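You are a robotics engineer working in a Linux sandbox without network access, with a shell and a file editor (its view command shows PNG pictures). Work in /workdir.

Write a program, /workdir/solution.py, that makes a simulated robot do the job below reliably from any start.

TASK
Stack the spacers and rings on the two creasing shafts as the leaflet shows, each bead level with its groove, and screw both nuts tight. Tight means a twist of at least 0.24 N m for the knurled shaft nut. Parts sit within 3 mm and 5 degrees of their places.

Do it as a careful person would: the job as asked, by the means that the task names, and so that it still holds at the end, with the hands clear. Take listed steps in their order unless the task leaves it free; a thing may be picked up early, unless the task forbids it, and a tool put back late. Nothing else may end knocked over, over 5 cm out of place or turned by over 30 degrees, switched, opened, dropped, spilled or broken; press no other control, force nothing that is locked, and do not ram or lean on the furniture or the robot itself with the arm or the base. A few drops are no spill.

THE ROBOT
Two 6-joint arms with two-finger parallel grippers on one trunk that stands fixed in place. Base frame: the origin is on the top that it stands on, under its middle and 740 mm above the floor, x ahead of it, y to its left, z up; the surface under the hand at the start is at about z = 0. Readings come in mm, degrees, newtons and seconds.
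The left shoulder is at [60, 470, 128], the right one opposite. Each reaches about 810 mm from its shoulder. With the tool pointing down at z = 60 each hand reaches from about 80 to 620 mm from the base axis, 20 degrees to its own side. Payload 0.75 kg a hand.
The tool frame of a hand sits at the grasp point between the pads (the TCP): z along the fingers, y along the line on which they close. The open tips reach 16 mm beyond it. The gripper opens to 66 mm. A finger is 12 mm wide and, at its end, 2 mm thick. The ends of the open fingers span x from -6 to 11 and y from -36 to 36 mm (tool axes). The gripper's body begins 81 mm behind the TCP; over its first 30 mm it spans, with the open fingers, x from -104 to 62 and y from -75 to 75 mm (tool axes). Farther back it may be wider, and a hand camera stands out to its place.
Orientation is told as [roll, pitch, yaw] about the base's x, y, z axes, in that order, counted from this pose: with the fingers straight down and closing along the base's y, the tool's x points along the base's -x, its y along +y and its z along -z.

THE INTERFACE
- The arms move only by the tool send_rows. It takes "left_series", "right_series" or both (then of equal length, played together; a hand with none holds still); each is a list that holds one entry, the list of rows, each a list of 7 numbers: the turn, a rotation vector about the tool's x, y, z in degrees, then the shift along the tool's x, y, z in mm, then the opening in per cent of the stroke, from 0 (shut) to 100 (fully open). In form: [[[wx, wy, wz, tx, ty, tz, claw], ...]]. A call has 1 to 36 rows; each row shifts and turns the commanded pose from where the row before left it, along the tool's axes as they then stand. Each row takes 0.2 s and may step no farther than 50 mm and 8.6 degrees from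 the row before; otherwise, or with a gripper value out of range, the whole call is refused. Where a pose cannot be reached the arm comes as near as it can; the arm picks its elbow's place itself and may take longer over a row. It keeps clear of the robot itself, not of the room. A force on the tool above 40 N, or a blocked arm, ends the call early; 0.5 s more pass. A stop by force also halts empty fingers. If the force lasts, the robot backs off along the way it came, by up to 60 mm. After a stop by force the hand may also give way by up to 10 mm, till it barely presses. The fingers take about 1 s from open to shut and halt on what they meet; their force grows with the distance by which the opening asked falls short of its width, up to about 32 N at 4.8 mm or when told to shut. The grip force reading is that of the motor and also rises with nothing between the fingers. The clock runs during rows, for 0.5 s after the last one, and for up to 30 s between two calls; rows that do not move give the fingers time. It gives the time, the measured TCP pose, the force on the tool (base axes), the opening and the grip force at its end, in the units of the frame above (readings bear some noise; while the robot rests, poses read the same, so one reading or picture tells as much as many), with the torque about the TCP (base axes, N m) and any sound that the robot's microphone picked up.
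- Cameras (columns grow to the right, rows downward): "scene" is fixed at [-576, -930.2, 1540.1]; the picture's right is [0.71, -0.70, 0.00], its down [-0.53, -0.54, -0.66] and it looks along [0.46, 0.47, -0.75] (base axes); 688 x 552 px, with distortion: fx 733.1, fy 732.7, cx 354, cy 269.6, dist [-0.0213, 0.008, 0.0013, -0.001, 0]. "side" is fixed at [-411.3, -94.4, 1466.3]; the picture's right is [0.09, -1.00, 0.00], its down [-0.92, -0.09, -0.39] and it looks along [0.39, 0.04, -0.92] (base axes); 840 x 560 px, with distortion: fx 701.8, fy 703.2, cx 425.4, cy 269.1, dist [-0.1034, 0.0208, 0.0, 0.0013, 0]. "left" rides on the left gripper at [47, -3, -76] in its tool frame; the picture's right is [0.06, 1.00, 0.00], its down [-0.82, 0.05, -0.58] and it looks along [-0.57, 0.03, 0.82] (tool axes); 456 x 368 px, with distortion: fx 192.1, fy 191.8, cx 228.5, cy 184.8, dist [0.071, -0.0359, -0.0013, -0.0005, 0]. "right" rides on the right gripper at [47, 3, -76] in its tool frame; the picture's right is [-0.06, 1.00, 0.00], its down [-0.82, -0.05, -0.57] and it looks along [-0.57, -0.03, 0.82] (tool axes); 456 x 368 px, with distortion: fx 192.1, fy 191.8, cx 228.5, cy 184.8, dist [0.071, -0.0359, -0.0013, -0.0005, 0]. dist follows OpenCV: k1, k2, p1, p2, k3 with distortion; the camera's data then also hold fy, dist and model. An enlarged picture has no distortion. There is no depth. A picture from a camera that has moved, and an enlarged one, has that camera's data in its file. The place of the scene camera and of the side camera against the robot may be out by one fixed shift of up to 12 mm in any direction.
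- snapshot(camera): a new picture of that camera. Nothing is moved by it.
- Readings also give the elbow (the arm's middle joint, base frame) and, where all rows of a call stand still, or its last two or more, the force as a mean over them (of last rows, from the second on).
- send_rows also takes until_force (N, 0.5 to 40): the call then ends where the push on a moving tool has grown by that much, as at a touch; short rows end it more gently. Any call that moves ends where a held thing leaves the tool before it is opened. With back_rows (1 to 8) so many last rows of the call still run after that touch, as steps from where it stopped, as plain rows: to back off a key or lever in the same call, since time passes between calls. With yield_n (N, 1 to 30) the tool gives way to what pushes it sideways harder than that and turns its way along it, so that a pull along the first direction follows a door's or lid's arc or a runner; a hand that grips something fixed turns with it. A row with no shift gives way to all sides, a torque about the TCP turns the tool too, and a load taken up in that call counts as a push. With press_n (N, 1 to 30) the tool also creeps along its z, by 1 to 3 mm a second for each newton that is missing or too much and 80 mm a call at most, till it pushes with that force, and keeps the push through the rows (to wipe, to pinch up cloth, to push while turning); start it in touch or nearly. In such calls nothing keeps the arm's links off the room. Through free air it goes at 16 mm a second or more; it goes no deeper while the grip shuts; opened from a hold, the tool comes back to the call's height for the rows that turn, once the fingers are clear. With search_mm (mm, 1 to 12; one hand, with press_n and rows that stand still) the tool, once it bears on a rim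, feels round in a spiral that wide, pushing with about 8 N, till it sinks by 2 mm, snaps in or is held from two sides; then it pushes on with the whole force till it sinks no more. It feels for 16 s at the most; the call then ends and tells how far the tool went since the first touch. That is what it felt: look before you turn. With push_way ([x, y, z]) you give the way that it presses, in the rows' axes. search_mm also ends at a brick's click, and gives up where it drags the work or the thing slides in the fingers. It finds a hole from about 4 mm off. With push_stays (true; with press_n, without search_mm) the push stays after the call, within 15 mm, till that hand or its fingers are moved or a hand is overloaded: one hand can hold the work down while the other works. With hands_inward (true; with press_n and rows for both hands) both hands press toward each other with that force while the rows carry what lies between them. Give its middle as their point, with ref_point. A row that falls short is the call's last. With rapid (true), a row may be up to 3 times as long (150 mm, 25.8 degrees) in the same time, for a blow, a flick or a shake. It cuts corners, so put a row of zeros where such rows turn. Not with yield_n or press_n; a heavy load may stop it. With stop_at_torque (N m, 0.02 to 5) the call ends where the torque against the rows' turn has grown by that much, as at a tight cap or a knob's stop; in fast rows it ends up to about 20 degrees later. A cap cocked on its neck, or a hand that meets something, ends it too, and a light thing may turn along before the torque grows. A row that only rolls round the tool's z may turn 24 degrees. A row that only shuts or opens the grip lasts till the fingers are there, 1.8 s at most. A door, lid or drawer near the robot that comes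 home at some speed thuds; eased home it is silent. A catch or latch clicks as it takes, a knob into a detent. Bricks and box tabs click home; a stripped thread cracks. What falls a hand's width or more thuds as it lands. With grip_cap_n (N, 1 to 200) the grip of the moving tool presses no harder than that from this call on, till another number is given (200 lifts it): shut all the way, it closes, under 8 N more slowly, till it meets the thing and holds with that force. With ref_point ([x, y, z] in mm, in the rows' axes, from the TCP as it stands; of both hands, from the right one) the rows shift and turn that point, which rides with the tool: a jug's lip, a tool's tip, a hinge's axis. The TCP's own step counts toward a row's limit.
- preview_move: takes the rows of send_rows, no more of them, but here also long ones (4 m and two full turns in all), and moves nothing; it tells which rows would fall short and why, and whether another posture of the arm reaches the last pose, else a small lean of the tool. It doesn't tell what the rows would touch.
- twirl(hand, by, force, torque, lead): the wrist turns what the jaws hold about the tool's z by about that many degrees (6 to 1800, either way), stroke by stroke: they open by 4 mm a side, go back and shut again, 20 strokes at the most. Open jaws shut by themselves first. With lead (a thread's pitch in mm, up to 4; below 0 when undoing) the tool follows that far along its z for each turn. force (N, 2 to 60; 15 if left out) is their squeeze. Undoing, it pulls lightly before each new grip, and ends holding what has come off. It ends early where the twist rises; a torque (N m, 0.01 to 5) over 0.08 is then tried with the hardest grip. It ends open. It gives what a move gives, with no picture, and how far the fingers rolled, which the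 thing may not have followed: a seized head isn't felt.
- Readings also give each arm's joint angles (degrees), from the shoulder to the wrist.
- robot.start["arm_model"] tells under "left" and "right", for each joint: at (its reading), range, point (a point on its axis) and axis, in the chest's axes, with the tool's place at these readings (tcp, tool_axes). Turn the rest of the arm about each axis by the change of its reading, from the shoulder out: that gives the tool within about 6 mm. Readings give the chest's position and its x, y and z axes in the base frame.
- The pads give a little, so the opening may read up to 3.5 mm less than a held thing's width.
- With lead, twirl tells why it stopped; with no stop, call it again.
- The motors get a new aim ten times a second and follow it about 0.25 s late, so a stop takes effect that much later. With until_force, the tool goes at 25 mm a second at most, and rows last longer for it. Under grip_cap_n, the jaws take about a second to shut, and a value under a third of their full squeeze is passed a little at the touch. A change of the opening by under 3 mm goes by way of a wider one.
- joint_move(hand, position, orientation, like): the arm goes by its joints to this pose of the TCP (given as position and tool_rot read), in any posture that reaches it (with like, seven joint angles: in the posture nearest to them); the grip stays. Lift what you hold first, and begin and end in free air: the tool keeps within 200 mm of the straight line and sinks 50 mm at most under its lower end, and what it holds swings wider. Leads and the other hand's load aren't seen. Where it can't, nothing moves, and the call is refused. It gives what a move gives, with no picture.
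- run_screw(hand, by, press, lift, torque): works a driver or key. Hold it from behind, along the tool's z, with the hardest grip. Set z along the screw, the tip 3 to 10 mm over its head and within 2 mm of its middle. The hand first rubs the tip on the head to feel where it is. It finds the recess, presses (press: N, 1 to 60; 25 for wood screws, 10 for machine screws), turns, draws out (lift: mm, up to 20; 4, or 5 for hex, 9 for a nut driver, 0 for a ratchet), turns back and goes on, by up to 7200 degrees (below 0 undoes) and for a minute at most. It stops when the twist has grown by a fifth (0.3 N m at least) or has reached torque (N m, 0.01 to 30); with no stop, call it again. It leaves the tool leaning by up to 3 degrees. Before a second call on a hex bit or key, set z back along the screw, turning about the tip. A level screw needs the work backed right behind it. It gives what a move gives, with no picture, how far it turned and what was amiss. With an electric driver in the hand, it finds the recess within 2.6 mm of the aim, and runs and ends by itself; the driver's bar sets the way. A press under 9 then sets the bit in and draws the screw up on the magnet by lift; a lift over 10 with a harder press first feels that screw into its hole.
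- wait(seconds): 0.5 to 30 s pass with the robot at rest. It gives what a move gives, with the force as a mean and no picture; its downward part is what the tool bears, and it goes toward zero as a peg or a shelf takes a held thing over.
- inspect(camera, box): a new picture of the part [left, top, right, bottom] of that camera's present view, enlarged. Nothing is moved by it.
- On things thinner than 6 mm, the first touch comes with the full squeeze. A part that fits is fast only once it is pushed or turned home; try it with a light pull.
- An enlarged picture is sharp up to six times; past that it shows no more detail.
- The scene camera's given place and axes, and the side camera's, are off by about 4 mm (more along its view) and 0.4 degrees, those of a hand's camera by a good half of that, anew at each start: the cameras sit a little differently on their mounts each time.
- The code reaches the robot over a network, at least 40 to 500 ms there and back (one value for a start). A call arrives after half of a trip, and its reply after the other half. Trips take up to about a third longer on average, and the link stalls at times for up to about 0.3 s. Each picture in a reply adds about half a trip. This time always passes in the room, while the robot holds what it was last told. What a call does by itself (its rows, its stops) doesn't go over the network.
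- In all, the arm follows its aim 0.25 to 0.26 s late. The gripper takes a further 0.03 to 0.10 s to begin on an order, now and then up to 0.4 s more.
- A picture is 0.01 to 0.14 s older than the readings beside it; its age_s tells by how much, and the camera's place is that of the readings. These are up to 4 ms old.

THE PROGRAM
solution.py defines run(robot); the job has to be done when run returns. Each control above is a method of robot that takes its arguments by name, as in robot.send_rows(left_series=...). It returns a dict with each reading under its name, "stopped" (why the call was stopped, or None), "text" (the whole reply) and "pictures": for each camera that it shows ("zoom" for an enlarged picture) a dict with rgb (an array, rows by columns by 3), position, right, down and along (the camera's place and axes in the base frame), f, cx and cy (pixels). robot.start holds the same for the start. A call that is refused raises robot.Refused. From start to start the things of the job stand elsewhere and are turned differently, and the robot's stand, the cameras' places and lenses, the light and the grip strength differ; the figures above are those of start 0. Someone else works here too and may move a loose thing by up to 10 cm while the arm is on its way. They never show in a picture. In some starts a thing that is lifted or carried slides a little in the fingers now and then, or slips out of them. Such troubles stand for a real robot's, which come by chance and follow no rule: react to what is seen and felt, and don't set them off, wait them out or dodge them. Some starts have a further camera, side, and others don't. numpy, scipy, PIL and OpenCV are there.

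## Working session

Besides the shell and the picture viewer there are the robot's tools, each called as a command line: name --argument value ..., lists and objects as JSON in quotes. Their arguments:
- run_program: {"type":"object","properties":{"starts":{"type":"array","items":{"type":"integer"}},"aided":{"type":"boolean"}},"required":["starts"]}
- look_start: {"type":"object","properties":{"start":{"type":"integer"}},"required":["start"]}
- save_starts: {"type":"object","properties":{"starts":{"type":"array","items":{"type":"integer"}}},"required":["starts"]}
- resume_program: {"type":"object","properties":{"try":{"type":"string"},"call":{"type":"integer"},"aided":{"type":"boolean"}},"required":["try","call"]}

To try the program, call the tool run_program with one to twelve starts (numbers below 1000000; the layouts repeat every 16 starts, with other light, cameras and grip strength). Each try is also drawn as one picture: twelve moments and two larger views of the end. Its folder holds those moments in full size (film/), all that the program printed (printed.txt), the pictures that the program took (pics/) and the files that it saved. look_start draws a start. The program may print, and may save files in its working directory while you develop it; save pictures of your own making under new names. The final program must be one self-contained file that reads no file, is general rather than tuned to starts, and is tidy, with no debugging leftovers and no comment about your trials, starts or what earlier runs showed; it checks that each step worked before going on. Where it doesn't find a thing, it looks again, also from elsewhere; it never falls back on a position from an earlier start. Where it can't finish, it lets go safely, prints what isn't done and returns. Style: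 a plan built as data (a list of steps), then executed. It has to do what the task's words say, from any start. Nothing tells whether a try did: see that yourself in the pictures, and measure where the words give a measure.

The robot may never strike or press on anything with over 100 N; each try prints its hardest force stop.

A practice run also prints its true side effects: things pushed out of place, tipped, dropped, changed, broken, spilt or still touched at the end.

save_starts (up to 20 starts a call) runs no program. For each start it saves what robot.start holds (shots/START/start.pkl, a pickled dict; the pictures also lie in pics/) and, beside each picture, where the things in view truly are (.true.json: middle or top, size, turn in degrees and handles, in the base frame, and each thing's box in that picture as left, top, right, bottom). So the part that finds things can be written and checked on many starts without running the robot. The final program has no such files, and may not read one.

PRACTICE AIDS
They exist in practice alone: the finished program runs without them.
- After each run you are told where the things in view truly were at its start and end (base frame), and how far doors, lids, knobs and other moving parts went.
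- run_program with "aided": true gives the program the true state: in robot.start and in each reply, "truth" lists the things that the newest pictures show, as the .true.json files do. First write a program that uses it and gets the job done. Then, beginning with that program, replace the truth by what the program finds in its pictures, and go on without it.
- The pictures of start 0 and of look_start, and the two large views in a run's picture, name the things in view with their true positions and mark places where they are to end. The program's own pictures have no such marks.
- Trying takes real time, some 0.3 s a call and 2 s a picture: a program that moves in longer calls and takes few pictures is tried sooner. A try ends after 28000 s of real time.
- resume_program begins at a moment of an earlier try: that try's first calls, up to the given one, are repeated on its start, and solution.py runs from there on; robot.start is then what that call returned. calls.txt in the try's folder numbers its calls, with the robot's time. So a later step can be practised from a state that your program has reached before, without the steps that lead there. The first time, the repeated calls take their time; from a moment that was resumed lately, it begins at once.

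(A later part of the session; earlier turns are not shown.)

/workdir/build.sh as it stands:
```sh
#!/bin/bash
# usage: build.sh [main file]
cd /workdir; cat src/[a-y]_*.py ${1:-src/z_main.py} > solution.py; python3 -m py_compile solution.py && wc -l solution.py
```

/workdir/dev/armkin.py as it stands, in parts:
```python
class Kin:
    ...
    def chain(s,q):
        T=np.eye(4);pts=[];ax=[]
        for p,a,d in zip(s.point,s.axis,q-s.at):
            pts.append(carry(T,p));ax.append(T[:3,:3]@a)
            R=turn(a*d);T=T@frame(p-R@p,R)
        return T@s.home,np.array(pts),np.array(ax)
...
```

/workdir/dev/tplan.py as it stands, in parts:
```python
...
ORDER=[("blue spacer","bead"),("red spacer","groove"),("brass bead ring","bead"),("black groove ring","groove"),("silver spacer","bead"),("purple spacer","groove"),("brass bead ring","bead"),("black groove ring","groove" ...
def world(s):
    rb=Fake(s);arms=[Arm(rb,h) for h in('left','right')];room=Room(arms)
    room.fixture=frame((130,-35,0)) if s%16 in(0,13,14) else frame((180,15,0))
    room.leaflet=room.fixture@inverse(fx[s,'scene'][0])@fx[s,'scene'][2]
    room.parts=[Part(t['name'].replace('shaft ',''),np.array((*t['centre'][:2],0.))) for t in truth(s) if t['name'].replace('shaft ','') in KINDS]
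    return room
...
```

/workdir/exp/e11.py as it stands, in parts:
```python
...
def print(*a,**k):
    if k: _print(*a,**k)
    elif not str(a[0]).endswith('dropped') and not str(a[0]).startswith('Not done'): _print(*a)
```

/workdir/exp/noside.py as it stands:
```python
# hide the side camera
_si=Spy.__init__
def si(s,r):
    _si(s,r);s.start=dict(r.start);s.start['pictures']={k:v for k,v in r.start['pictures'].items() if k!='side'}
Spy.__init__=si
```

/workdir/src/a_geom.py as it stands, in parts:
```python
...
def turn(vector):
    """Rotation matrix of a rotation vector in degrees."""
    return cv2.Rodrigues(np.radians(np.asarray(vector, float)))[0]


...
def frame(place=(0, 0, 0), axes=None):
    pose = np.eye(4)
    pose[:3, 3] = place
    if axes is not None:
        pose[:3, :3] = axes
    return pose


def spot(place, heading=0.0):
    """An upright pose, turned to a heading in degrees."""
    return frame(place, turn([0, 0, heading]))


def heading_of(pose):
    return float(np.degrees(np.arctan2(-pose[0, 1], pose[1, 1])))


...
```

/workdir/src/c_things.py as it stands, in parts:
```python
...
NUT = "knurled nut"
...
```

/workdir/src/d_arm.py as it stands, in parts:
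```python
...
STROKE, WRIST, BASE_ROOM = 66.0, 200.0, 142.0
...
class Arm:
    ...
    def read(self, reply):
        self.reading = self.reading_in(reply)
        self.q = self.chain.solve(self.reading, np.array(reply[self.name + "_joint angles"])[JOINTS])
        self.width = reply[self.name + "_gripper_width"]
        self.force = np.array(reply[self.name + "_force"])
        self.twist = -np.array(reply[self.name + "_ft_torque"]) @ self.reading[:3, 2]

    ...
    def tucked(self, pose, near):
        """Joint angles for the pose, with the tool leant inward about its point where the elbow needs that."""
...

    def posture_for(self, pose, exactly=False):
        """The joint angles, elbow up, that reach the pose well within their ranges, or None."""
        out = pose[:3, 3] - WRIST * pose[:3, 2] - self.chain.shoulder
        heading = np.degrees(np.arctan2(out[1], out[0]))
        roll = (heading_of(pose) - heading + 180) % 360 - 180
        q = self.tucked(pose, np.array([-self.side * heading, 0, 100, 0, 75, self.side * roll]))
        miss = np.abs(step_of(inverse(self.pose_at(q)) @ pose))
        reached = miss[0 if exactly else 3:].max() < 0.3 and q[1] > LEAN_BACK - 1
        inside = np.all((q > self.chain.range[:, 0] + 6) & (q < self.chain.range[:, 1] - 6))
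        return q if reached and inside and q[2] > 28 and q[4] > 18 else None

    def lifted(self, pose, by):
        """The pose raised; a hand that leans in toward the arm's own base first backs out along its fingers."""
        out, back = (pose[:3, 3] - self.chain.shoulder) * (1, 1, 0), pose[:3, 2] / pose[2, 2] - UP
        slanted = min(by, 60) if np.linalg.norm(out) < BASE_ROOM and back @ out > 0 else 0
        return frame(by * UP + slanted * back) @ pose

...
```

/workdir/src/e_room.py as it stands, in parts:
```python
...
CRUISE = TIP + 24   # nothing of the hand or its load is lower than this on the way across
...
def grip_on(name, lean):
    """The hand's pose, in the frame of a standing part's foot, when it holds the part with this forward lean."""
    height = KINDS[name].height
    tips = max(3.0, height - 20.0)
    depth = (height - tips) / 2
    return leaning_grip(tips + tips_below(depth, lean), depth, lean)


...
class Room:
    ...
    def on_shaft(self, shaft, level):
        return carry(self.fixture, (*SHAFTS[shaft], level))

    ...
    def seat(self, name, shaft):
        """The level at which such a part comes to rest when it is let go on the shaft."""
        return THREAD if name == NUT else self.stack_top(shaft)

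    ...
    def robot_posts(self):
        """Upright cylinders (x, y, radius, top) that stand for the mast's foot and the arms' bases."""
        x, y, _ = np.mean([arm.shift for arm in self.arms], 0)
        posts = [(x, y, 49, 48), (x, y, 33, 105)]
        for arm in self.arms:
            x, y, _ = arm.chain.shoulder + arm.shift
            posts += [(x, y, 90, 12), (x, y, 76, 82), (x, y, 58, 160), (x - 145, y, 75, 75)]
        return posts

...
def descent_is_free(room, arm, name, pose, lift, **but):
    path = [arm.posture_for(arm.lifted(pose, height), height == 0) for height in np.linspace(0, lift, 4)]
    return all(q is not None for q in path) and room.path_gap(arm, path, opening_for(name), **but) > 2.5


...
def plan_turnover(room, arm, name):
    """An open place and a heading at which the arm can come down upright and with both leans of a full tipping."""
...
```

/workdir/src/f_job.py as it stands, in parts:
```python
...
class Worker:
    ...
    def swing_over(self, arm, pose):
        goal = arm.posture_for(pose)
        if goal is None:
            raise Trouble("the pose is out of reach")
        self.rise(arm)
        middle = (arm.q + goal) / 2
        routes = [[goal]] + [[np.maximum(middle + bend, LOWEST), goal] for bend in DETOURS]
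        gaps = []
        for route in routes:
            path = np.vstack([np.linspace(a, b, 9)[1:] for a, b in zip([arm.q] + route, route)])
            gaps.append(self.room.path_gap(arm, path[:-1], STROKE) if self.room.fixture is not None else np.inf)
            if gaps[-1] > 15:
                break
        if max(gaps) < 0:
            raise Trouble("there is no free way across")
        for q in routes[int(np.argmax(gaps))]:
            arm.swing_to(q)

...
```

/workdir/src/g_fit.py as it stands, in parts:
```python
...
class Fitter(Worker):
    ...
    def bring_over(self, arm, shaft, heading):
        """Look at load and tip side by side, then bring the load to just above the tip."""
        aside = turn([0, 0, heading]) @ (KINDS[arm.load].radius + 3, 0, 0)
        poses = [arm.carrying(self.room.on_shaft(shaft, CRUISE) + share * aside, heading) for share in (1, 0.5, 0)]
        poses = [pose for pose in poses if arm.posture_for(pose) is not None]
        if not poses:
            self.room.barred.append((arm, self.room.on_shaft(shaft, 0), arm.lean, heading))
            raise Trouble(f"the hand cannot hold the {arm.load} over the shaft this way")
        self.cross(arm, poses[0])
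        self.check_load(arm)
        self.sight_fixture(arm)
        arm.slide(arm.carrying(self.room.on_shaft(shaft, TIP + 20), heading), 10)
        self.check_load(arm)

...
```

```bash
cd /workdir && for s in 27 12; do sed -n 1,22p runs/031_start$s/trace.txt | cut -c1-120 | grep -v calibrate | awk '{printf "%s ", $5} END {print ""}'; grep "array" runs/031_start$s/trace.txt | cut -c1-170; grep -v "slide\|#\|array\|release\|let_go\|look_over\|survey" runs/031_start$s/trace.txt | cut -c1-130 | head -62; done
```

```text
0.9 0.44 0.85 0.83 0.83 0.83 0.81 0.83 0.85 , 0.79 0.78 0.83 0.77 0.81 0.77 0.76 0.79 4.8,  
  22 [(array([ 1.3,  0. , -0.2, -3.8, -1.8,  1.5]), array([-10.5,  -5.9,  -0.2]), array([0.1, 0. , 0.2, 0.1, 0.4, 1.7]))]
  41 [(array([-1.6, -0.2, -0.5,  4.8,  0.6, -3.5]), array([-5.6, -9. , -1.8]), array([-0.2,  0.1, -0. ,  2.6, -0.6, -4.6]))]
   4 calibrate left
  22 calibrate right
  47 pick blue spacer ('right', -41, -22, 16)
  66     TEXT 128.9 right hand out of reach, approached as far as the arm can: row 6 (row 6: the arm would meet the robot's body; 
  67     TEXT 130.1 right hand out of reach, approached as far as the arm can: row 2 (row 2: the arm would meet the robot's body; 
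  68     TEXT 131.2 right hand out of reach, approached as far as the arm can: row 2 (row 2: the arm would meet the robot's body; 
  69     TEXT 132.4 right hand out of reach, approached as far as the arm can: row 2 (row 2: the arm would meet the robot's body; 
  71     TEXT 134.6 right hand out of reach, approached as far as the arm can: row 1 (row 1: the arm would meet the robot's body; 
  71 PLACED blue spacer [ 153.9 -442.7    0. ] 106
  71 stack blue spacer bead
  72     TEXT 136.3 right hand out of reach, approached as far as the arm can: row 1 (row 1: the arm would meet the robot's body; 
  74 pick blue spacer ('right', -41, 17, 198)
  87 bring_over right bead 197.84100921306396
 111 pick red spacer ('left', -41, 16, -66)
 129     TEXT 234.9 left hand out of reach, approached as far as the arm can: row 1 (row 1: the arm would meet the robot's body; s
 132     TEXT 238.4 left hand out of reach, approached as far as the arm can: row 1 (row 1: the arm would meet the robot's body; s
 132 PLACED red spacer [105.4 367.1   0. ] 112
 132 stack red spacer groove
 133     TEXT 240.2 left hand out of reach, approached as far as the arm can: row 1 (row 1: the arm would meet the robot's body; s
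 135 relay red spacer [175.2 -44.  110. ] groove
 135 pick red spacer ('left', -41, -67, 19)
 148 put_down left [160. 180.   0.] 19.043261733597646
 156 pick red spacer ('left', 24, -71, -77)
 170 bring_over left groove -77.35934608852524
 200 pick brass bead ring ('left', -41, -105, -66)
 221     TEXT 380.0 left hand out of reach, approached as far as the arm can: row 2 (row 2: the arm would meet the robot's body; s
 221 PLACED brass bead ring [109.4 360.2   0. ] 120
 221 stack brass bead ring bead
 224 pick brass bead ring ('left', 0, -89, -74)
 240 bring_over left bead -74.03489916343221
 264 pick black groove ring ('right', -41, 189, 60)
 283     TEXT 483.9 stopped in row 5 (right hand): the force on the tool passed its limit at 54 N (the readings are from after the
 284 put_down right [  40. -300.    0.] 81.67659125712517
 290 stack black groove ring groove
 292 pick black groove ring ('right', 0, 126, 75)
 306 bring_over right groove 74.85751116256799
 331 pick silver spacer ('left', -41, -85, -130)
 347     TEXT 589.7 left hand out of reach, approached as far as the arm can: row 6 (row 6: the arm would meet the robot's body; s
 348     TEXT 590.7 left hand out of reach, approached as far as the arm can: row 1 (row 1: the arm would meet the robot's body; s
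 349     TEXT 591.9 left hand out of reach, approached as far as the arm can: row 2 (row 2: the arm would meet the robot's body; s
 350     TEXT 593.1 left hand out of reach, approached as far as the arm can: row 2 (row 2: the arm would meet the robot's body; s
 352 PLACED silver spacer [ 71.7 336.1   0. ] 130
 352 stack silver spacer bead
 383 TROUBLE no silver spacer is in sight
 385 stack silver spacer bead
 414 TROUBLE no silver spacer is in sight
 416 stack silver spacer bead
 446 TROUBLE no silver spacer is in sight
 448 stack silver spacer bead
 477 TROUBLE no silver spacer is in sight
 479 stack silver spacer bead
 511 TROUBLE no silver spacer is in sight
 513 stack silver spacer bead
 530 TROUBLE the silver spacer lies where no hand can take it
 532 stack silver spacer bead
 534 TROUBLE the silver spacer lies where no hand can take it
 536 stack silver spacer bead
 538 TROUBLE the silver spacer lies where no hand can take it
0.87 0.57 0.8 0.82 0.79 0.81 0.79 0.78 0.82 0.5, 0.35 0.71 0.73 0.72 0.77 0.72 0.71 0.75 -0.2,  
  22 [(array([-0.4, -0.3,  0.4,  0.5, -0.7,  0.6]), array([-8.6, 13.3, -0.1]), array([-0.1,  0.1,  0.1, -0.2,  0.8, -2.5]))]
  41 [(array([ 0.4,  0.4, -0.2, -2.1, -1.5,  0.3]), array([-15.4,  14.2,  -1. ]), array([-0.2,  0. ,  0.2,  1.4,  0.1,  0. ]))]
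   4 calibrate left
  22 calibrate right
  47 pick blue spacer ('right', -41, 212, 36)
  56 stack blue spacer bead
  58 pick blue spacer ('right', 24, 93, 78)
  71 bring_over right bead 78.4652554659248
 103 pick red spacer ('right', -41, 235, 35)
 121     TEXT 235.8 right hand out of reach, approached as far as the arm can: row 6 (row 6: the arm would meet the robot's body; 
 122     TEXT 237.1 right hand out of reach, approached as far as the arm can: row 2 (row 2: the arm would meet the robot's body; 
 123     TEXT 238.3 right hand out of reach, approached as far as the arm can: row 2 (row 2: the arm would meet the robot's body; 
 124     TEXT 239.5 right hand out of reach, approached as far as the arm can: row 2 (row 2: the arm would meet the robot's body; 
 126 PLACED red spacer [ 131.6 -383.7    0. ] 112
 126 stack red spacer groove
 128 relay red spacer [173.3 -26.6 110. ] groove
 128 pick red spacer ('right', -24, 32, 81)
 142 put_down right [ 100. -210.    0.] 81.2538377374448
 150 pick red spacer ('right', 0, 81, 76)
 162 bring_over right groove 75.66276832199284
 189 pick brass bead ring ('left', -41, -130, -60)
 210 PLACED brass bead ring [111.4 379.4   0. ] 120
 210 stack brass bead ring bead
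 212 pick brass bead ring ('left', 0, -65, -74)
 223 bring_over left bead -73.6996702494229
 248 pick black groove ring ('right', -41, -35, 36)
 266     TEXT 479.4 right hand out of reach, approached as far as the arm can: row 5 (row 5: the arm would meet the robot's body; 
 267     TEXT 480.6 right hand out of reach, approached as far as the arm can: row 2 (row 2: the arm would meet the robot's body; 
 268     TEXT 481.9 right hand out of reach, approached as far as the arm can: row 2 (row 2: the arm would meet the robot's body; 
 269     TEXT 483.1 right hand out of reach, approached as far as the arm can: row 2 (row 2: the arm would meet the robot's body; 
 271 PLACED black groove ring [ 128.4 -386.2    0. ] 108
 271 stack black groove ring groove
 273 pick black groove ring ('right', -24, 37, 1)
 287 TROUBLE the black groove ring does not sit well in the fingers
 288 put_down right [ 190. -300.    0.] 52.59464336859145
 294 stack black groove ring groove
 296 pick black groove ring ('right', 0, 52, 76)
 313 bring_over right groove 75.66276832199284
 344 pick silver spacer ('left', -41, 68, -113)
 365 PLACED silver spacer [ 74.4 355.6   0. ] 130
 365 stack silver spacer bead
 367 pick silver spacer ('left', -41, -114, -149)
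 379 bring_over left bead -148.6996702494229
 405 pick purple spacer ('right', -41, -53, 84)
 423     TEXT 751.0 right hand out of reach, approached as far as the arm can: row 3 (row 3: the arm would meet the robot's body; 
 424     TEXT 752.2 right hand out of reach, approached as far as the arm can: row 2 (row 2: the arm would meet the robot's body; 
 425     TEXT 753.4 right hand out of reach, approached as far as the arm can: row 2 (row 2: the arm would meet the robot's body; 
 427 PLACED purple spacer [ 103.  -355.7    0. ] 115
 427 stack purple spacer groove
 458 TROUBLE no purple spacer is in sight
 460 stack purple spacer groove
 489 TROUBLE the purple spacer lies where no hand can take it
 491 stack purple spacer groove
 493 TROUBLE the purple spacer lies where no hand can take it
 495 stack purple spacer groove
 497 TROUBLE the purple spacer lies where no hand can take it
 499 stack purple spacer groove
 501 TROUBLE the purple spacer lies where no hand can take it
 503 stack purple spacer groove
 505 TROUBLE the purple spacer lies where no hand can take it
 507 stack purple spacer groove
 509 TROUBLE the purple spacer lies where no hand can take it
 511 stack purple spacer groove
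 513 TROUBLE the purple spacer lies where no hand can take it
```

```bash
cd /workdir && grep -n "" runs/031_start27/trace.txt | awk -F: '$2+0>=276 && $2+0<=290' | cut -c1-330; grep "out of reach" runs/031_start27/trace.txt | cut -c1-20,120-330 | head -12; awk '$1>=62 && $1<=87' runs/031_start27/trace.txt | grep -v TEXT | cut -c1-140; sed -n 283,286p runs/031_start27/calls.txt | cut -c1-200
```

```text
250: 277     slide pick z 63.4 err [-0.5 -1.8 -2.5] [-0.1 -0.4 -0.1] F [ -0.1   1.2 -10.2] w 48.9
251: 278   #69 check_load bla 0.87 69 [ 0.4  0.9 -0.  -0.2 -0.7  0.2] z 46.5
252: 279     slide rise z 210.1 err [-1.  -2.9 -1.3] [-0.   0.   0.1] F [-0.1  1.6 -8.5] w 48.9
253: 281     slide stack z 74.9 err [-0.4 -0.5 -0.1] [-0.   0.3  0.1] F [0.  1.8 1.9] w 48.9
254: 282     slide stack z 26.9 err [5.9 8.7 2.4] [ 0.2 -1.7 -0.4] F [ 8.3 15.1 18.1] w 47.9
255: 283     TEXT 483.9 stopped in row 5 (right hand): the force on the tool passed its limit at 54 N (the readings are from after the stop); the commanded pose is now the measured one
256: 283     slide lower z 14.9 err [10.8 17.6 14. ] [ 0.3 -2.2  0.7] F [-1.  -0.9  3.7] w 47.9
257: 283 let_go
258: 284 put_down right [  40. -300.    0.] 81.67659125712517
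259: 285     slide rise z 210.3 err [ 0.  -0.8 -0.7] [-0.3  0.2 -1. ] F [-2.  -3.8 -6.8] w 48.0
260: 287     slide put_down z 28.4 err [0.7 6.6 2.9] [ 0.1 -0.4  0.2] F [-0.1  1.9  1.4] w 48.0
261: 288     slide lower z 14.9 err [-0.8  1.2 -1.7] [-0.2 -0.4 -0.2] F [-0.4  4.3  5.7] w 48.0
262: 288 release right
263: 290     slide rise z 205.1 err [ 0.8 -2.6 -2.1] [ 0.4  0.2 -0.3] F [ 0.   0.6 -5.8] w 65.9
264: 290 stack black groove ring groove
265: 290 look_over right [  40. -300.    0.]
  66     TEXT 128.9 ot's body; short by 4.0 mm and 0.0 degrees)
  67     TEXT 130.1 ot's body; short by 6.0 mm and 0.0 degrees)
  68     TEXT 131.2 ot's body; short by 5.0 mm and 0.0 degrees)
  69     TEXT 132.4 ot's body; short by 5.0 mm and 0.0 degrees)
  71     TEXT 134.6 ot's body; short by 11.0 mm and 1.0 degrees)
  72     TEXT 136.3 ot's body; short by 9.0 mm and 0.0 degrees)
 129     TEXT 234.9 t's body; short by 3.0 mm and 0.0 degrees)
 132     TEXT 238.4 t's body; short by 11.0 mm and 1.0 degrees)
 133     TEXT 240.2 t's body; short by 10.0 mm and 0.0 degrees)
 221     TEXT 380.0 t's body; short by 16.0 mm and 0.0 degrees)
 347     TEXT 589.7 t's body; short by 7.0 mm and 0.0 degrees)
 348     TEXT 590.7 t's body; short by 3.0 mm and 0.0 degrees)
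  62   #23 check_load blu 0.88 78 [-0.   3.5  0.  -0.6  0.  -0. ] z 48.7
  63     slide rise z 210.6 err [-0.5  0.4 -0.1] [ 0.1 -0.2  0.2] F [-0.3  1.2 -5.3] w 32.0
  65     slide stack z 76.0 err [-3.2  1.4 -1.8] [ 0.   0.4 -0.2] F [ 1.7 -0.4  4.3] w 32.0
  66     slide stack z 28.0 err [5.6 2.  4.7] [-0.   0.   0.3] F [2.3 1.7 5. ] w 32.0
  67     slide lower z 16.0 err [13.2  3.7 14.8] [-0.   0.   0.3] F [1.1 1.3 4.8] w 32.0
  68     slide lower z 16.0 err [12.8  3.3 13.7] [-0.   0.2 -0.2] F [0.8 1.4 4.6] w 32.0
  69     slide lower z 16.0 err [12.7  3.2 13.6] [-0.   0.2 -0.2] F [1.9 1.6 4.3] w 32.0
  69 release right
  71     slide rise z 205.5 err [ -44.7  -13.2 -176.3] [0.1 0.  0. ] F [ 4.6  1.7 -4.2] w 50.1
  71 PLACED blue spacer [ 153.9 -442.7    0. ] 106
  71 stack blue spacer bead
  71 look_over right [ 174.7 -382.2    0.2]
  72     slide rise z 205.5 err [ -44.8  -13.  -176.3] [0. 0. 0.] F [ 5.2  0.9 -3.9] w 50.1
  74   #24 parts [('blu', 0.87, 165, -438), ('bla', 0.69, 137, -352)]
  74 pick blue spacer ('right', -41, 17, 198)
  77     slide pick z 73.0 err [5.  0.  1.8] [ 0.2 -0.4  0.1] F [2.6 0.4 4. ] w 50.1
  78   #25 examine blu 0.93 108 [ 0.1 -0.1  0.   2.4  1.   0.6] z 0.5
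  79     slide pick z 30.6 err [ 0.1 -0.7  0.8] [ 0.  -0.3 -0.2] F [1.1 0.7 4.9] w 50.1
  80   #26 examine blu 0.89 104 [-0.  -0.1 -0.  -0.1 -0.4 -0.5] z -0.0
  81     slide settle z 28.1 err [-0.7  0.4  0.1] [ 0.  -0.2 -0.1] F [2.5 0.4 4.3] w 50.1
  82     slide pick z 18.4 err [ 0.   0.3 -1.4] [-0.1  0.   0.2] F [1.5 1.5 5. ] w 50.1
  83     slide settle z 15.4 err [0.7 0.7 0.7] [-0.1  0.1  0.2] F [1.8 1.2 4.7] w 50.1
  84     slide settle z 15.4 err [-0.2 -0.2 -0.3] [ 0.2  0.1 -0.3] F [3.9 2.1 0.8] w 50.1
  86     slide pick z 64.8 err [-3.3 -1.5 -1.9] [-0.1 -0.   0.1] F [-0.8  0.1 -7. ] w 31.9
  87   #27 check_load blu 0.91 86 [ 0.1  0.6 -0.  -0.2 -0.4  0.4] z 48.2
  87 bring_over right bead 197.84100921306396
283 483.9 s send_rows
284 484.9 s send_rows
285 487.8 s send_rows
286 489.8 s send_rows
```

```bash
cd /workdir && sed -i 's/(x, y, 90, 12)/(x, y, 104, 12)/' src/e_room.py && sed "s/if k!='side'/if k in('left','right')/" exp/noside.py > exp/nocam.py && ./build.sh "src/z_main.py exp/dbg.py exp/nocam.py"
```

```text
1900 solution.py
```

run_program --starts '[34,45]'

```text
start 34: the program ran to its end; ended at 1100 s after 777 calls; force stops 0; side effects: none; picture: runs/032_start34/film.png
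truly, at the start (base frame, mm): blue spacer middle [219.0, -185.0, 7.0], turned -171.0 degrees; brass bead ring middle [136.0, 224.0, 7.0], turned 7.0 degrees; silver spacer middle [61.0, 321.0, 21.0], turned -10.0 degrees; brass bead ring middle [165.0, 352.0, 7.0], turned -93.0 degrees; orange spacer middle [260.0, 213.0, 12.0], turned 144.0 degrees; red spacer middle [280.0, 76.0, 5.0], turned -66.0 degrees; black groove ring middle [-1.0, -219.0, 11.0], turned -32.0 degrees; purple spacer middle [299.0, -18.0, 17.0], turned 161.0 degrees; black groove ring middle [167.0, -292.0, 11.0], turned 175.0 degrees; green spacer middle [134.0, -168.0, 10.0], turned 37.0 degrees; knurled shaft nut middle [29.0, 102.0, 8.0], turned -86.0 degrees; knurled shaft nut middle [30.0, -90.0, 8.0], turned -50.0 degrees; rubber feed roller middle [252.0, -635.0, 24.0], turned 180.0 degrees; roller rest middle [215.0, -635.0, 14.0], turned -90.0 degrees; brass glue roller middle [180.0, -641.0, 25.0], turned 180.0 degrees; glue trough middle [70.0, -645.0, 14.0], turned -90.0 degrees
truly, at the end (base frame, mm): blue spacer middle [180.0, 70.0, 47.0], turned -175.0 degrees; brass bead ring middle [180.0, 70.0, 61.0], turned 1.0 degrees; silver spacer middle [180.0, 70.0, 89.0], turned 15.0 degrees; brass bead ring middle [180.0, 70.0, 117.0], turned -166.0 degrees; orange spacer middle [180.0, 70.0, 136.0], turned 13.0 degrees; red spacer middle [180.0, -40.0, 45.0], turned -114.0 degrees; black groove ring middle [180.0, -40.0, 117.0], turned -72.0 degrees; purple spacer middle [180.0, -40.0, 89.0], turned 168.0 degrees; black groove ring middle [180.0, -40.0, 61.0], turned -180.0 degrees; green spacer middle [180.0, -40.0, 138.0], turned -6.0 degrees; knurled shaft nut middle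 [180.0, 70.0, 155.0], turned -103.0 degrees; knurled shaft nut middle [180.0, -40.0, 155.0], turned -118.0 degrees; rubber feed roller middle [252.0, -635.0, 24.0], turned 180.0 degrees; roller rest middle [215.0, -635.0, 14.0], turned -90.0 degrees; brass glue roller middle [180.0, -641.0, 25.0], turned 180.0 degrees
Setback in 'put the brass bead ring on the bead shaft': the hand cannot hold the brass bead ring over the shaft this way
Setback in 'put the orange spacer on the bead shaft': stopped in row 8 (left hand): the held thing left the tool; the commanded pose is now the measured one
Both shafts are stacked and both nuts are tight.

start 45: the program ran to its end; ended at 1191 s after 750 calls; force stops 0; side effects: none; picture: runs/032_start45/film.png
truly, at the start (base frame, mm): blue spacer middle [6.0, -336.0, 7.0], turned -138.0 degrees; brass bead ring middle [13.0, 207.0, 7.0], turned -39.0 degrees; silver spacer middle [138.0, 178.0, 21.0], turned 150.0 degrees; brass bead ring middle [75.0, 330.0, 7.0], turned -137.0 degrees; orange spacer middle [216.0, 286.0, 12.0], turned 19.0 degrees; red spacer middle [213.0, 106.0, 5.0], turned -149.0 degrees; black groove ring middle [233.0, -89.0, 11.0], turned 40.0 degrees; purple spacer middle [205.0, -233.0, 17.0], turned 28.0 degrees; black groove ring middle [122.0, -254.0, 11.0], turned 33.0 degrees; green spacer middle [207.0, -348.0, 10.0], turned 28.0 degrees; knurled shaft nut middle [11.0, 102.0, 8.0], turned 56.0 degrees; knurled shaft nut middle [-45.0, -227.0, 8.0], turned 111.0 degrees; rubber feed roller middle [202.0, -685.0, 24.0], turned -180.0 degrees; roller rest middle [165.0, -685.0, 14.0], turned -90.0 degrees
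truly, at the end (base frame, mm): blue spacer middle [130.0, 20.0, 47.0], turned 96.0 degrees; brass bead ring middle [130.0, 20.0, 61.0], turned -25.0 degrees; silver spacer middle [130.0, 20.0, 89.0], turned 140.0 degrees; brass bead ring middle [130.0, 20.0, 117.0], turned -69.0 degrees; orange spacer middle [130.0, 20.0, 136.0], turned -20.0 degrees; red spacer middle [130.0, -90.0, 45.0], turned -163.0 degrees; black groove ring middle [130.0, -90.0, 117.0], turned 66.0 degrees; purple spacer middle [130.0, -90.0, 89.0], turned 47.0 degrees; black groove ring middle [130.0, -90.0, 61.0], turned 56.0 degrees; green spacer middle [130.0, -90.0, 138.0], turned 65.0 degrees; knurled shaft nut middle [130.0, -90.0, 155.0], turned 56.0 degrees; knurled shaft nut middle [130.0, 20.0, 155.0], turned 28.0 degrees; rubber feed roller middle [202.0, -685.0, 24.0], turned -180.0 degrees; roller rest middle [165.0, -685.0, 14.0], turned -90.0 degrees; brass glue roller middle [130.0, -690.0, 25.0], turned -180.0 degrees
Setback in 'put the silver spacer on the bead shaft': the silver spacer is not in the fingers
Both shafts are stacked and both nuts are tight.
```

```bash
cd /workdir; python3 dev/stat.py 32 | cut -c1-260; for f in runs/032_start34 runs/029_start32; do grep -B9 -A3 "TROUBLE the hand cannot" $f/trace.txt | grep -v "settle" | cut -c1-140;  grep -B22 "TROUBLE the hand cannot" $f/trace.txt | grep "^ *[0-9]* pick"; done; grep -B12 -A12 "TROUBLE" runs/032_start45/trace.txt | cut -c1-150
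```

```text
032_start34 wide_ 0.36#9-,0.47/0.77 | sight 0.56#165-,0.57/0.71 | exami 0.61#159knu,0.63/0.8 z-2..2 | check 0.48#71sil,0.6/0.81 | level 0.71#180knu,0.72/0.84 z-1..2 | grip_ 0.52#175knu,0.52/0.6 | twist ['0.56', '0.36'] Fz 17.6 feel 1 relay 0
      249     TEXT 376.6 the left tool went since the first touch: [2.4, -0.9, -59.1]
      314 TROUBLE the hand cannot hold the brass bead ring over the shaft this way
      413     TEXT 601.1 heard: thud | stopped in row 8 (left hand): the held thing left the tool; the commanded pose is now the measured one
      413 TROUBLE stopped in row 8 (left hand): the held thing left the tool; the commanded pose is now the measured one
032_start45 wide_ 0.69#10-,0.72/0.82 | sight 0.59#109-,0.61/0.71 | exami 0.63#133knu,0.65/0.79 z-2..3 | check 0.6#51bra,0.61/0.79 | level 0.68#176knu,0.73/0.84 z-1..1 | grip_ 0.45#174knu,0.46/0.6 | twist ['0.64', '0.68'] Fz 7.0 feel 0 relay 0
      243 TROUBLE the silver spacer is not in the fingers
 310     slide pick z 20.0 err [ 1.5 -2.2 -0.2] [ 0.1 -0.1 -0.2] F [ 2.5 -0.6  4.9] w 66.1
 313     slide pick z 66.7 err [-2.   2.9 -0.8] [-0.2  0.2  0.2] F [-0.9 -0.3 -8.7] w 51.0
 314   #87 check_load bra 0.8 70 [ 0.1 -1.7 -0.   0.8  0.6  0.2] z 48.5
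 314 bring_over left bead -45.2016667698947
 314 TROUBLE the hand cannot hold the brass bead ring over the shaft this way
 314 let_go
 314 put_down left [160. 300.   0.] -59.5094222306366
 315     slide rise z 213.1 err [0.2 0.3 2.2] [ 0.2  7.3 -0.2] F [-0.4  1.  -8.2] w 51.0
 299 pick brass bead ring ('left', -24, -47, -45)
 285   #81 examine pur 0.73 82 [ 0.  -0.   0.  -0.2  1.5 -0.3] z 0.3
 286     slide pick z 53.7 err [0.6 0.7 2. ] [ 0.1 -0.2 -0.2] F [2.  0.3 5. ] w 50.1
 287   #82 examine pur 0.74 82 [ 0.  -0.   0.   0.   0.3 -0.1] z 0.2
 289     slide pick z 31.6 err [-1.3  0.4 -0.8] [0.  0.  0.3] F [1.6 1.3 4.8] w 50.1
 292     slide pick z 77.9 err [-1.6 -1.3 -1.2] [-0.1  0.1 -0.1] F [-0.2  0.9 -8.3] w 32.7
 293   #83 check_load pur 0.77 64 [ 0.2 -2.3  0.   1.9 -0.5 -1.1] z 47.7
 293 bring_over right groove 64.479860872079
 293 TROUBLE the hand cannot hold the purple spacer over the shaft this way
 293 let_go
 294 put_down right [ 190. -300.    0.] 52.578374336119744
 295     slide rise z 224.7 err [ 0.4 -0.3  2.2] [-0.  11.5 -0.1] F [-0.5 -3.6 -5.6] w 32.7
 281 pick purple spacer ('right', -24, 59, 64)
 229 stack silver spacer bead
 229 look_over left [142.8 171.3  -0.4]
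 232   #68 parts [('sil', 0.89, 142, 171), ('ora', 0.79, 222, 278), ('bra', 0.73, 82, 324)]
 232 pick silver spacer ('left', 12, -75, -81)
 235     slide pick z 80.0 err [ 0.4 -1.4 -2.1] [-0.   0.3 -0.3] F [0.4 0.  4.7] w 49.9
 236   #69 examine sil 0.75 116 [-0.4 -0.2 -0.  -0.9  0.2 -0.1] z 0.2
 237     slide pick z 64.9 err [ 0.2 -0.2  0.6] [ 0.1 -0.1  0.2] F [ 0.3 -0.9  4.4] w 49.9
 238   #70 examine sil 0.72 117 [ 0.  -0.1 -0.  -0.4  0.1 -0.1] z 0.1
 239     slide settle z 62.8 err [ 0.7 -0.   0.2] [ 0.1 -0.   0.2] F [ 0.5 -0.7  5.6] w 49.9
 240     slide pick z 41.8 err [-0.2  0.4 -0.2] [-0.3 -0.1  0.1] F [ 0.6 -1.1  4.9] w 49.9
 241     slide settle z 38.8 err [ 0.2  0.5 -0. ] [ 0.2 -0.1 -0.1] F [-0.1  0.1  4.1] w 49.9
 243     slide pick z 88.1 err [-2.   1.8 -2.4] [0.1 0.4 0.1] F [ 0.9 -1.7 -7.3] w 0.0
 243 TROUBLE the silver spacer is not in the fingers
 243 let_go
 243 release left
 245     slide rise z 211.4 err [0.4 0.9 4.3] [-0.1  2.1 -0.4] F [ 0.2 -1.7 -4.9] w 49.5
 246 stack silver spacer bead
 246 look_over left [139.  173.8   0. ]
 248   #71 parts [('sil', 0.92, 142, 174), ('ora', 0.88, 222, 277), ('bra', 0.73, 82, 323)]
 248 pick silver spacer ('left', 12, -74, -81)
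 251     slide pick z 79.9 err [ 0.2 -3.6  4. ] [ 0.1 -0.4  0.3] F [ 0.2 -1.   5.2] w 49.5
 252   #72 examine sil 0.76 117 [-0.2 -0.2 -0.  -0.4  1.   0. ] z 0.2
 253     slide pick z 64.9 err [-0.8 -0.5 -0.9] [ 0.2 -0.2  0. ] F [-0.2 -0.2  1.4] w 49.5
 254   #73 examine sil 0.72 117 [-0.  -0.1 -0.  -0.2  0.1  0.3] z 0.5
 255     slide pick z 42.2 err [ 0.2 -0.4  0.9] [-0.2 -0.2  0. ] F [ 0.2 -1.2  4.5] w 49.5
```

```bash
cd /workdir && awk '$1>=236 && $1<=258' runs/032_start34/trace.txt | cut -c1-130; cd dev; python3 - <<'EOF'
from tplan import *
for s,ai,name,shaft,lean,h in((2,0,'brass bead ring','bead',-24,-45),(0,1,'purple spacer','groove',-24,64.5)):
    room=world(s);arm=room.arms[ai]
    for d in(0,3,-3):
        pose=spot(room.on_shaft(shaft,CRUISE),h)@frame(axes=turn([0,d,0]))@grip_on(name,lean)
        out = pose[:3, 3] - WRIST * pose[:3, 2] - arm.chain.shoulder
        heading = np.degrees(np.arctan2(out[1], out[0]));roll = (heading_of(pose) - heading + 180) % 360 - 180
        print(arm.tucked(pose, np.array([-arm.side * heading, 0, 100, 0, 75, arm.side * roll])),arm.posture_for(pose) is not None)
print(arm.chain.range.T)
EOF
```

```text
 236     slide rise z 232.4 err [ 0.5  0.  -0.2] [-0.4  5.9  0.1] F [-0.6  1.9 -6.6] w 32.4
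 238   #68 check_load sil 0.88 64 [ -0.3 -10.4   0.    6.7   0.5  -0.4] z 187.4
 239   #69 sight_fixture - 0.82 107 [-0.1  0.   0.2 -1.  -0.2  0.6] z 0.6
 240     slide bring_over z 225.7 err [ 0.3 -0.4  2. ] [ 0.1 -0.5  0.2] F [-1.9  3.1  1.3] w 32.4
 241   #70 check_load sil 0.89 66 [ 0.2 -1.   0.   0.6  0.   0.3] z 190.9
 242     slide lower z 217.4 err [ 0.9 -1.2 -0.3] [ 0.3 -0.2 -0.1] F [-0.6  0.9  0.9] w 32.4
 243     slide lower z 210.4 err [ 0.2 -0.2  0.4] [-0.2  0.3 -0.1] F [  6.4 -11.5   4.8] w 32.4
 244     slide lower z 199.4 err [-0.3 -1.  -3.9] [-0.1  0.5 -0.1] F [  6.7 -11.5   2. ] w 32.5
 245     slide lower z 192.7 err [-0.2  0.5  0.1] [ 0.1 -0.2 -0.1] F [  9.3 -18.1   3.7] w 32.5
 246     slide lower z 185.7 err [0.2 0.7 3. ] [ 0.1 -0.2  0.2] F [ 0.6 -1.2  2.6] w 32.5
 247     slide lower z 185.7 err [-0.4  0.1  1. ] [ 0.2 -0.3  0.1] F [ 2.9 -3.3  4.5] w 32.5
 248     slide lower z 174.7 err [-0.9  0.7  6.6] [0.1 0.1 0. ] F [ 4.8 -7.8 17.6] w 32.5
 248 feel_for_hole [-0. -0. -1.]
 249     TEXT 376.6 the left tool went since the first touch: [2.4, -0.9, -59.1]
 250   #71 check_load sil 0.48 92 [ -0.2 -10.6  -0.    5.9  -0.1   1.8] z 87.1
 251     slide lower z 103.6 err [-0.1  0.2 -1.3] [0.2 0.3 0. ] F [ 3.7 -2.  14.2] w 32.4
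 251 release left
 253     slide rise z 206.6 err [ -3.3  -0.6 -12. ] [-0.5  1.1  0.3] F [-1.3  5.1 -6.1] w 50.2
 254     slide rise z 206.4 err [-0.7  0.2  2.6] [-0.1 -0.2 -0.4] F [-6.6 14.2 -5.5] w 50.2
 256   #72 sight_fixture - 0.71 351 [-0.  -0.1 -0.   1.6  0.1 -1.5] z -1.5
 257   #73 level_of sil 0.85 97 [-0.1 -0.  -0.  -0.3  0.4  0.7] z 68.4
 257 stack purple spacer groove
 257 look_over right [276.9 -13.   -0.1]
[ 68.45  29.38  54.4   10.58 118.07  26.59] True
[ 67.98  31.89  51.12  12.02 121.6   27.02] False
[ 68.94  26.94  57.6    9.21 114.56  26.32] True
[ 76.83  22.88  62.83   5.64 117.72  13.87] True
[ 76.55  25.39  59.77   6.37 121.22  14.03] False
[ 77.12  20.41  65.86   4.94 114.23  13.79] True
[[-175. -104.    2. -175. -105. -175.]
 [ 175.   70.  178.  175.  126.  175.]]
```

```bash
cd /workdir && python3 - <<'EOF'
def sub(p,a,b):
    s=open(p).read();assert s.count(a)==1,(p,a,s.count(a));open(p,'w').write(s.replace(a,b))
sub('src/d_arm.py','''    def posture_for(self, pose, exactly=False):
        """The joint angles, elbow up, that reach the pose well within their ranges, or None."""''','''    def posture_for(self, pose, spare=8, exactly=False):
        """The joint angles, elbow up, that reach the pose with so many degrees of their ranges to spare, or None."""''')
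sub('src/d_arm.py','''        inside = np.all((q > self.chain.range[:, 0] + 6) & (q < self.chain.range[:, 1] - 6))
        return q if reached and inside and q[2] > 28 and q[4] > 18 else None''','''        inside = np.all((q > self.chain.range[:, 0] + spare) & (q < self.chain.range[:, 1] - spare))
        return q if reached and inside and q[2] > 20 + spare and q[4] > 10 + spare else None''')
sub('src/e_room.py','arm.posture_for(arm.lifted(pose, height), height == 0)','arm.posture_for(arm.lifted(pose, height), exactly=height == 0)')
sub('src/f_job.py','goal = arm.posture_for(pose)','goal = arm.posture_for(pose, 2)')
sub('src/g_fit.py','if arm.posture_for(pose) is not None]','if arm.posture_for(pose, 2) is not None]')
EOF
cd dev; python3 tplan.py; cat t18.py | head -30; python3 - <<'EOF'
from tplan import *
for s in range(16):
    room=world(s)
    print(s,[ (lambda r:(r[0][:2].astype(int).tolist(),round(r[1])))(plan_turnover(room,a,NUT)) for a in room.arms if not room.parts.clear()])
    if s>1: break
EOF
```

```text
0 5.9 blu:r12 red:r bra:l bla:r sil:l pur:r-24 bra:l12 bla:r-12 ora:l gre:r knu:r12 knu:l24
1 4.2 blu:l red:r12 bra:l-12 bla:r sil:l12 pur:r bra:l-12 bla:r ora:l gre:r knu:l knu:r
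2 5.5 blu:r24 red:l12 bra:l bla:r sil:l-24 pur:r12 bra:l-24 bla:r ora:l gre:r knu:l12 knu:r12
3 3.6 blu:r24 red:l24 bra:l bla:r sil:l pur:r bra:l12 bla:r ora:l12 gre:r knu:l knu:r
4 6.9 blu:r24 red:l12 bra:l bla:r24 sil:l pur:r12 bra:l12 bla:l12 g8 ora:r24 g5 gre:r-12 knu:l knu:r
5 4.5 blu:r24 red:l12 bra:l bla:r sil:r24 pur:r12 bra:l-12 bla:r ora:l-12 gre:r knu:l knu:r34
6 4.9 blu:r-24 g7 red:l12 bra:l bla:r sil:l24 pur:r12 bra:l bla:r ora:l gre:r knu:l knu:r
7 4.8 blu:r24 red:l12 bra:l bla:r sil:l24 pur:r bra:l bla:r ora:l gre:r knu:l-12 knu:r
8 4.4 blu:r24 red:l12 bra:l bla:r sil:l pur:r24 bra:l-12 bla:r ora:l gre:r knu:l knu:r
9 5.3 blu:r24 red:l24 bra:l bla:r sil:l-12 pur:r bra:r24 bla:r ora:l gre:r g5 knu:l knu:r
10 5.9 blu:r24 red:l12 bra:l bla:r sil:l-12 pur:r bra:l24 bla:r12 ora:l gre:r knu:l knu:r-24
11 6.4 blu:r24 red:l12 bra:l bla:r sil:l pur:r bra:l bla:r-24 ora:l gre:r knu:l knu:r
12 6.5 blu:r24 red:r g9 bra:l bla:r sil:l24 pur:r12 bra:l bla:r-24 ora:l gre:r knu:l12 knu:r12
13 6.5 blu:r-24 red:l24 bra:l bla:r sil:l pur:r bra:l-24 g10 bla:r ora:l gre:r knu:r12 knu:l24
14 6.3 blu:r12 red:l24 bra:l bla:r sil:l pur:r bra:l bla:r-24 g12 ora:l gre:r knu:r12 knu:l34 g10
15 9.4 blu:r24 red:l12 bra:l bla:r-12 sil:l pur:r bra:l-12 bla:l24 g5 ora:l gre:r knu:l-12 knu:r g10
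from common import *
class R: pass
def job(run,call=None):
    st,states=pickle.load(open(glob.glob(f'/workdir/runs/{run}')[0]+'/state.pkl','rb'))
    call=call or min(states);S=pickle.loads(states[call]);r=R();r.start=st;J=Fitter(r)
    for a,d in zip(J.arms,S['arms']): vars(a).update(d)
    J.room.fixture,J.room.leaflet,J.room.stacks=S['fixture'],S['leaflet'],S['stacks']
    J.room.parts=[Part(p[0],p[1][:3,3],p[2]) for p in S['parts']]
    return J
if __name__=='__main__':
  for run,call,arm,name,shaft,h in(('024_start16',245,1,'purple spacer','groove',79.4),('024_start18',None,0,'silver spacer','bead',-117.8)):
    J=job(run,call);a=J.arms[arm]
    for tilt in(0,-7):
        a.held=inverse(grip_on(name,-24))@frame(KINDS[name].height*UP)@nudge([0,tilt,0,0,0,0])@frame(-KINDS[name].height*UP)
        for dh in(0,15,-15,30,-30):
            o=[]
            for lv in(CRUISE,TIP,110):
                pose=a.carrying(J.room.on_shaft(shaft,lv),h+dh);q=a.posture_for(pose);o.append(None if q is None else q.round().astype(int))
            print(name,tilt,dh,*o)
0 [([190, 270], -102), ([190, -270], -18)]
1 [([190, 270], -102), ([190, -270], 12)]
2 [([190, 270], -102), ([190, -270], 12)]
```

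```bash
cd /workdir/dev; python3 - <<'EOF'
from tplan import *
n=0
for s in range(16):
    room=world(s);room.parts=[p for p in room.parts if p.name==NUT][1:]
    for nm,sh in ORDER[:10]: room.stacks[sh].append((nm,room.seat(nm,sh)))
    for a in room.arms:
        try: plan_turnover(room,a,NUT);n+=1
        except Trouble as t: print(s,a.name,t)
print(n)
EOF
cd ..; rm -rf src_ctx6; cp -r src src_ctx6; ./build.sh "src/z_main.py exp/dbg.py"
```

```text
32
1895 solution.py
```

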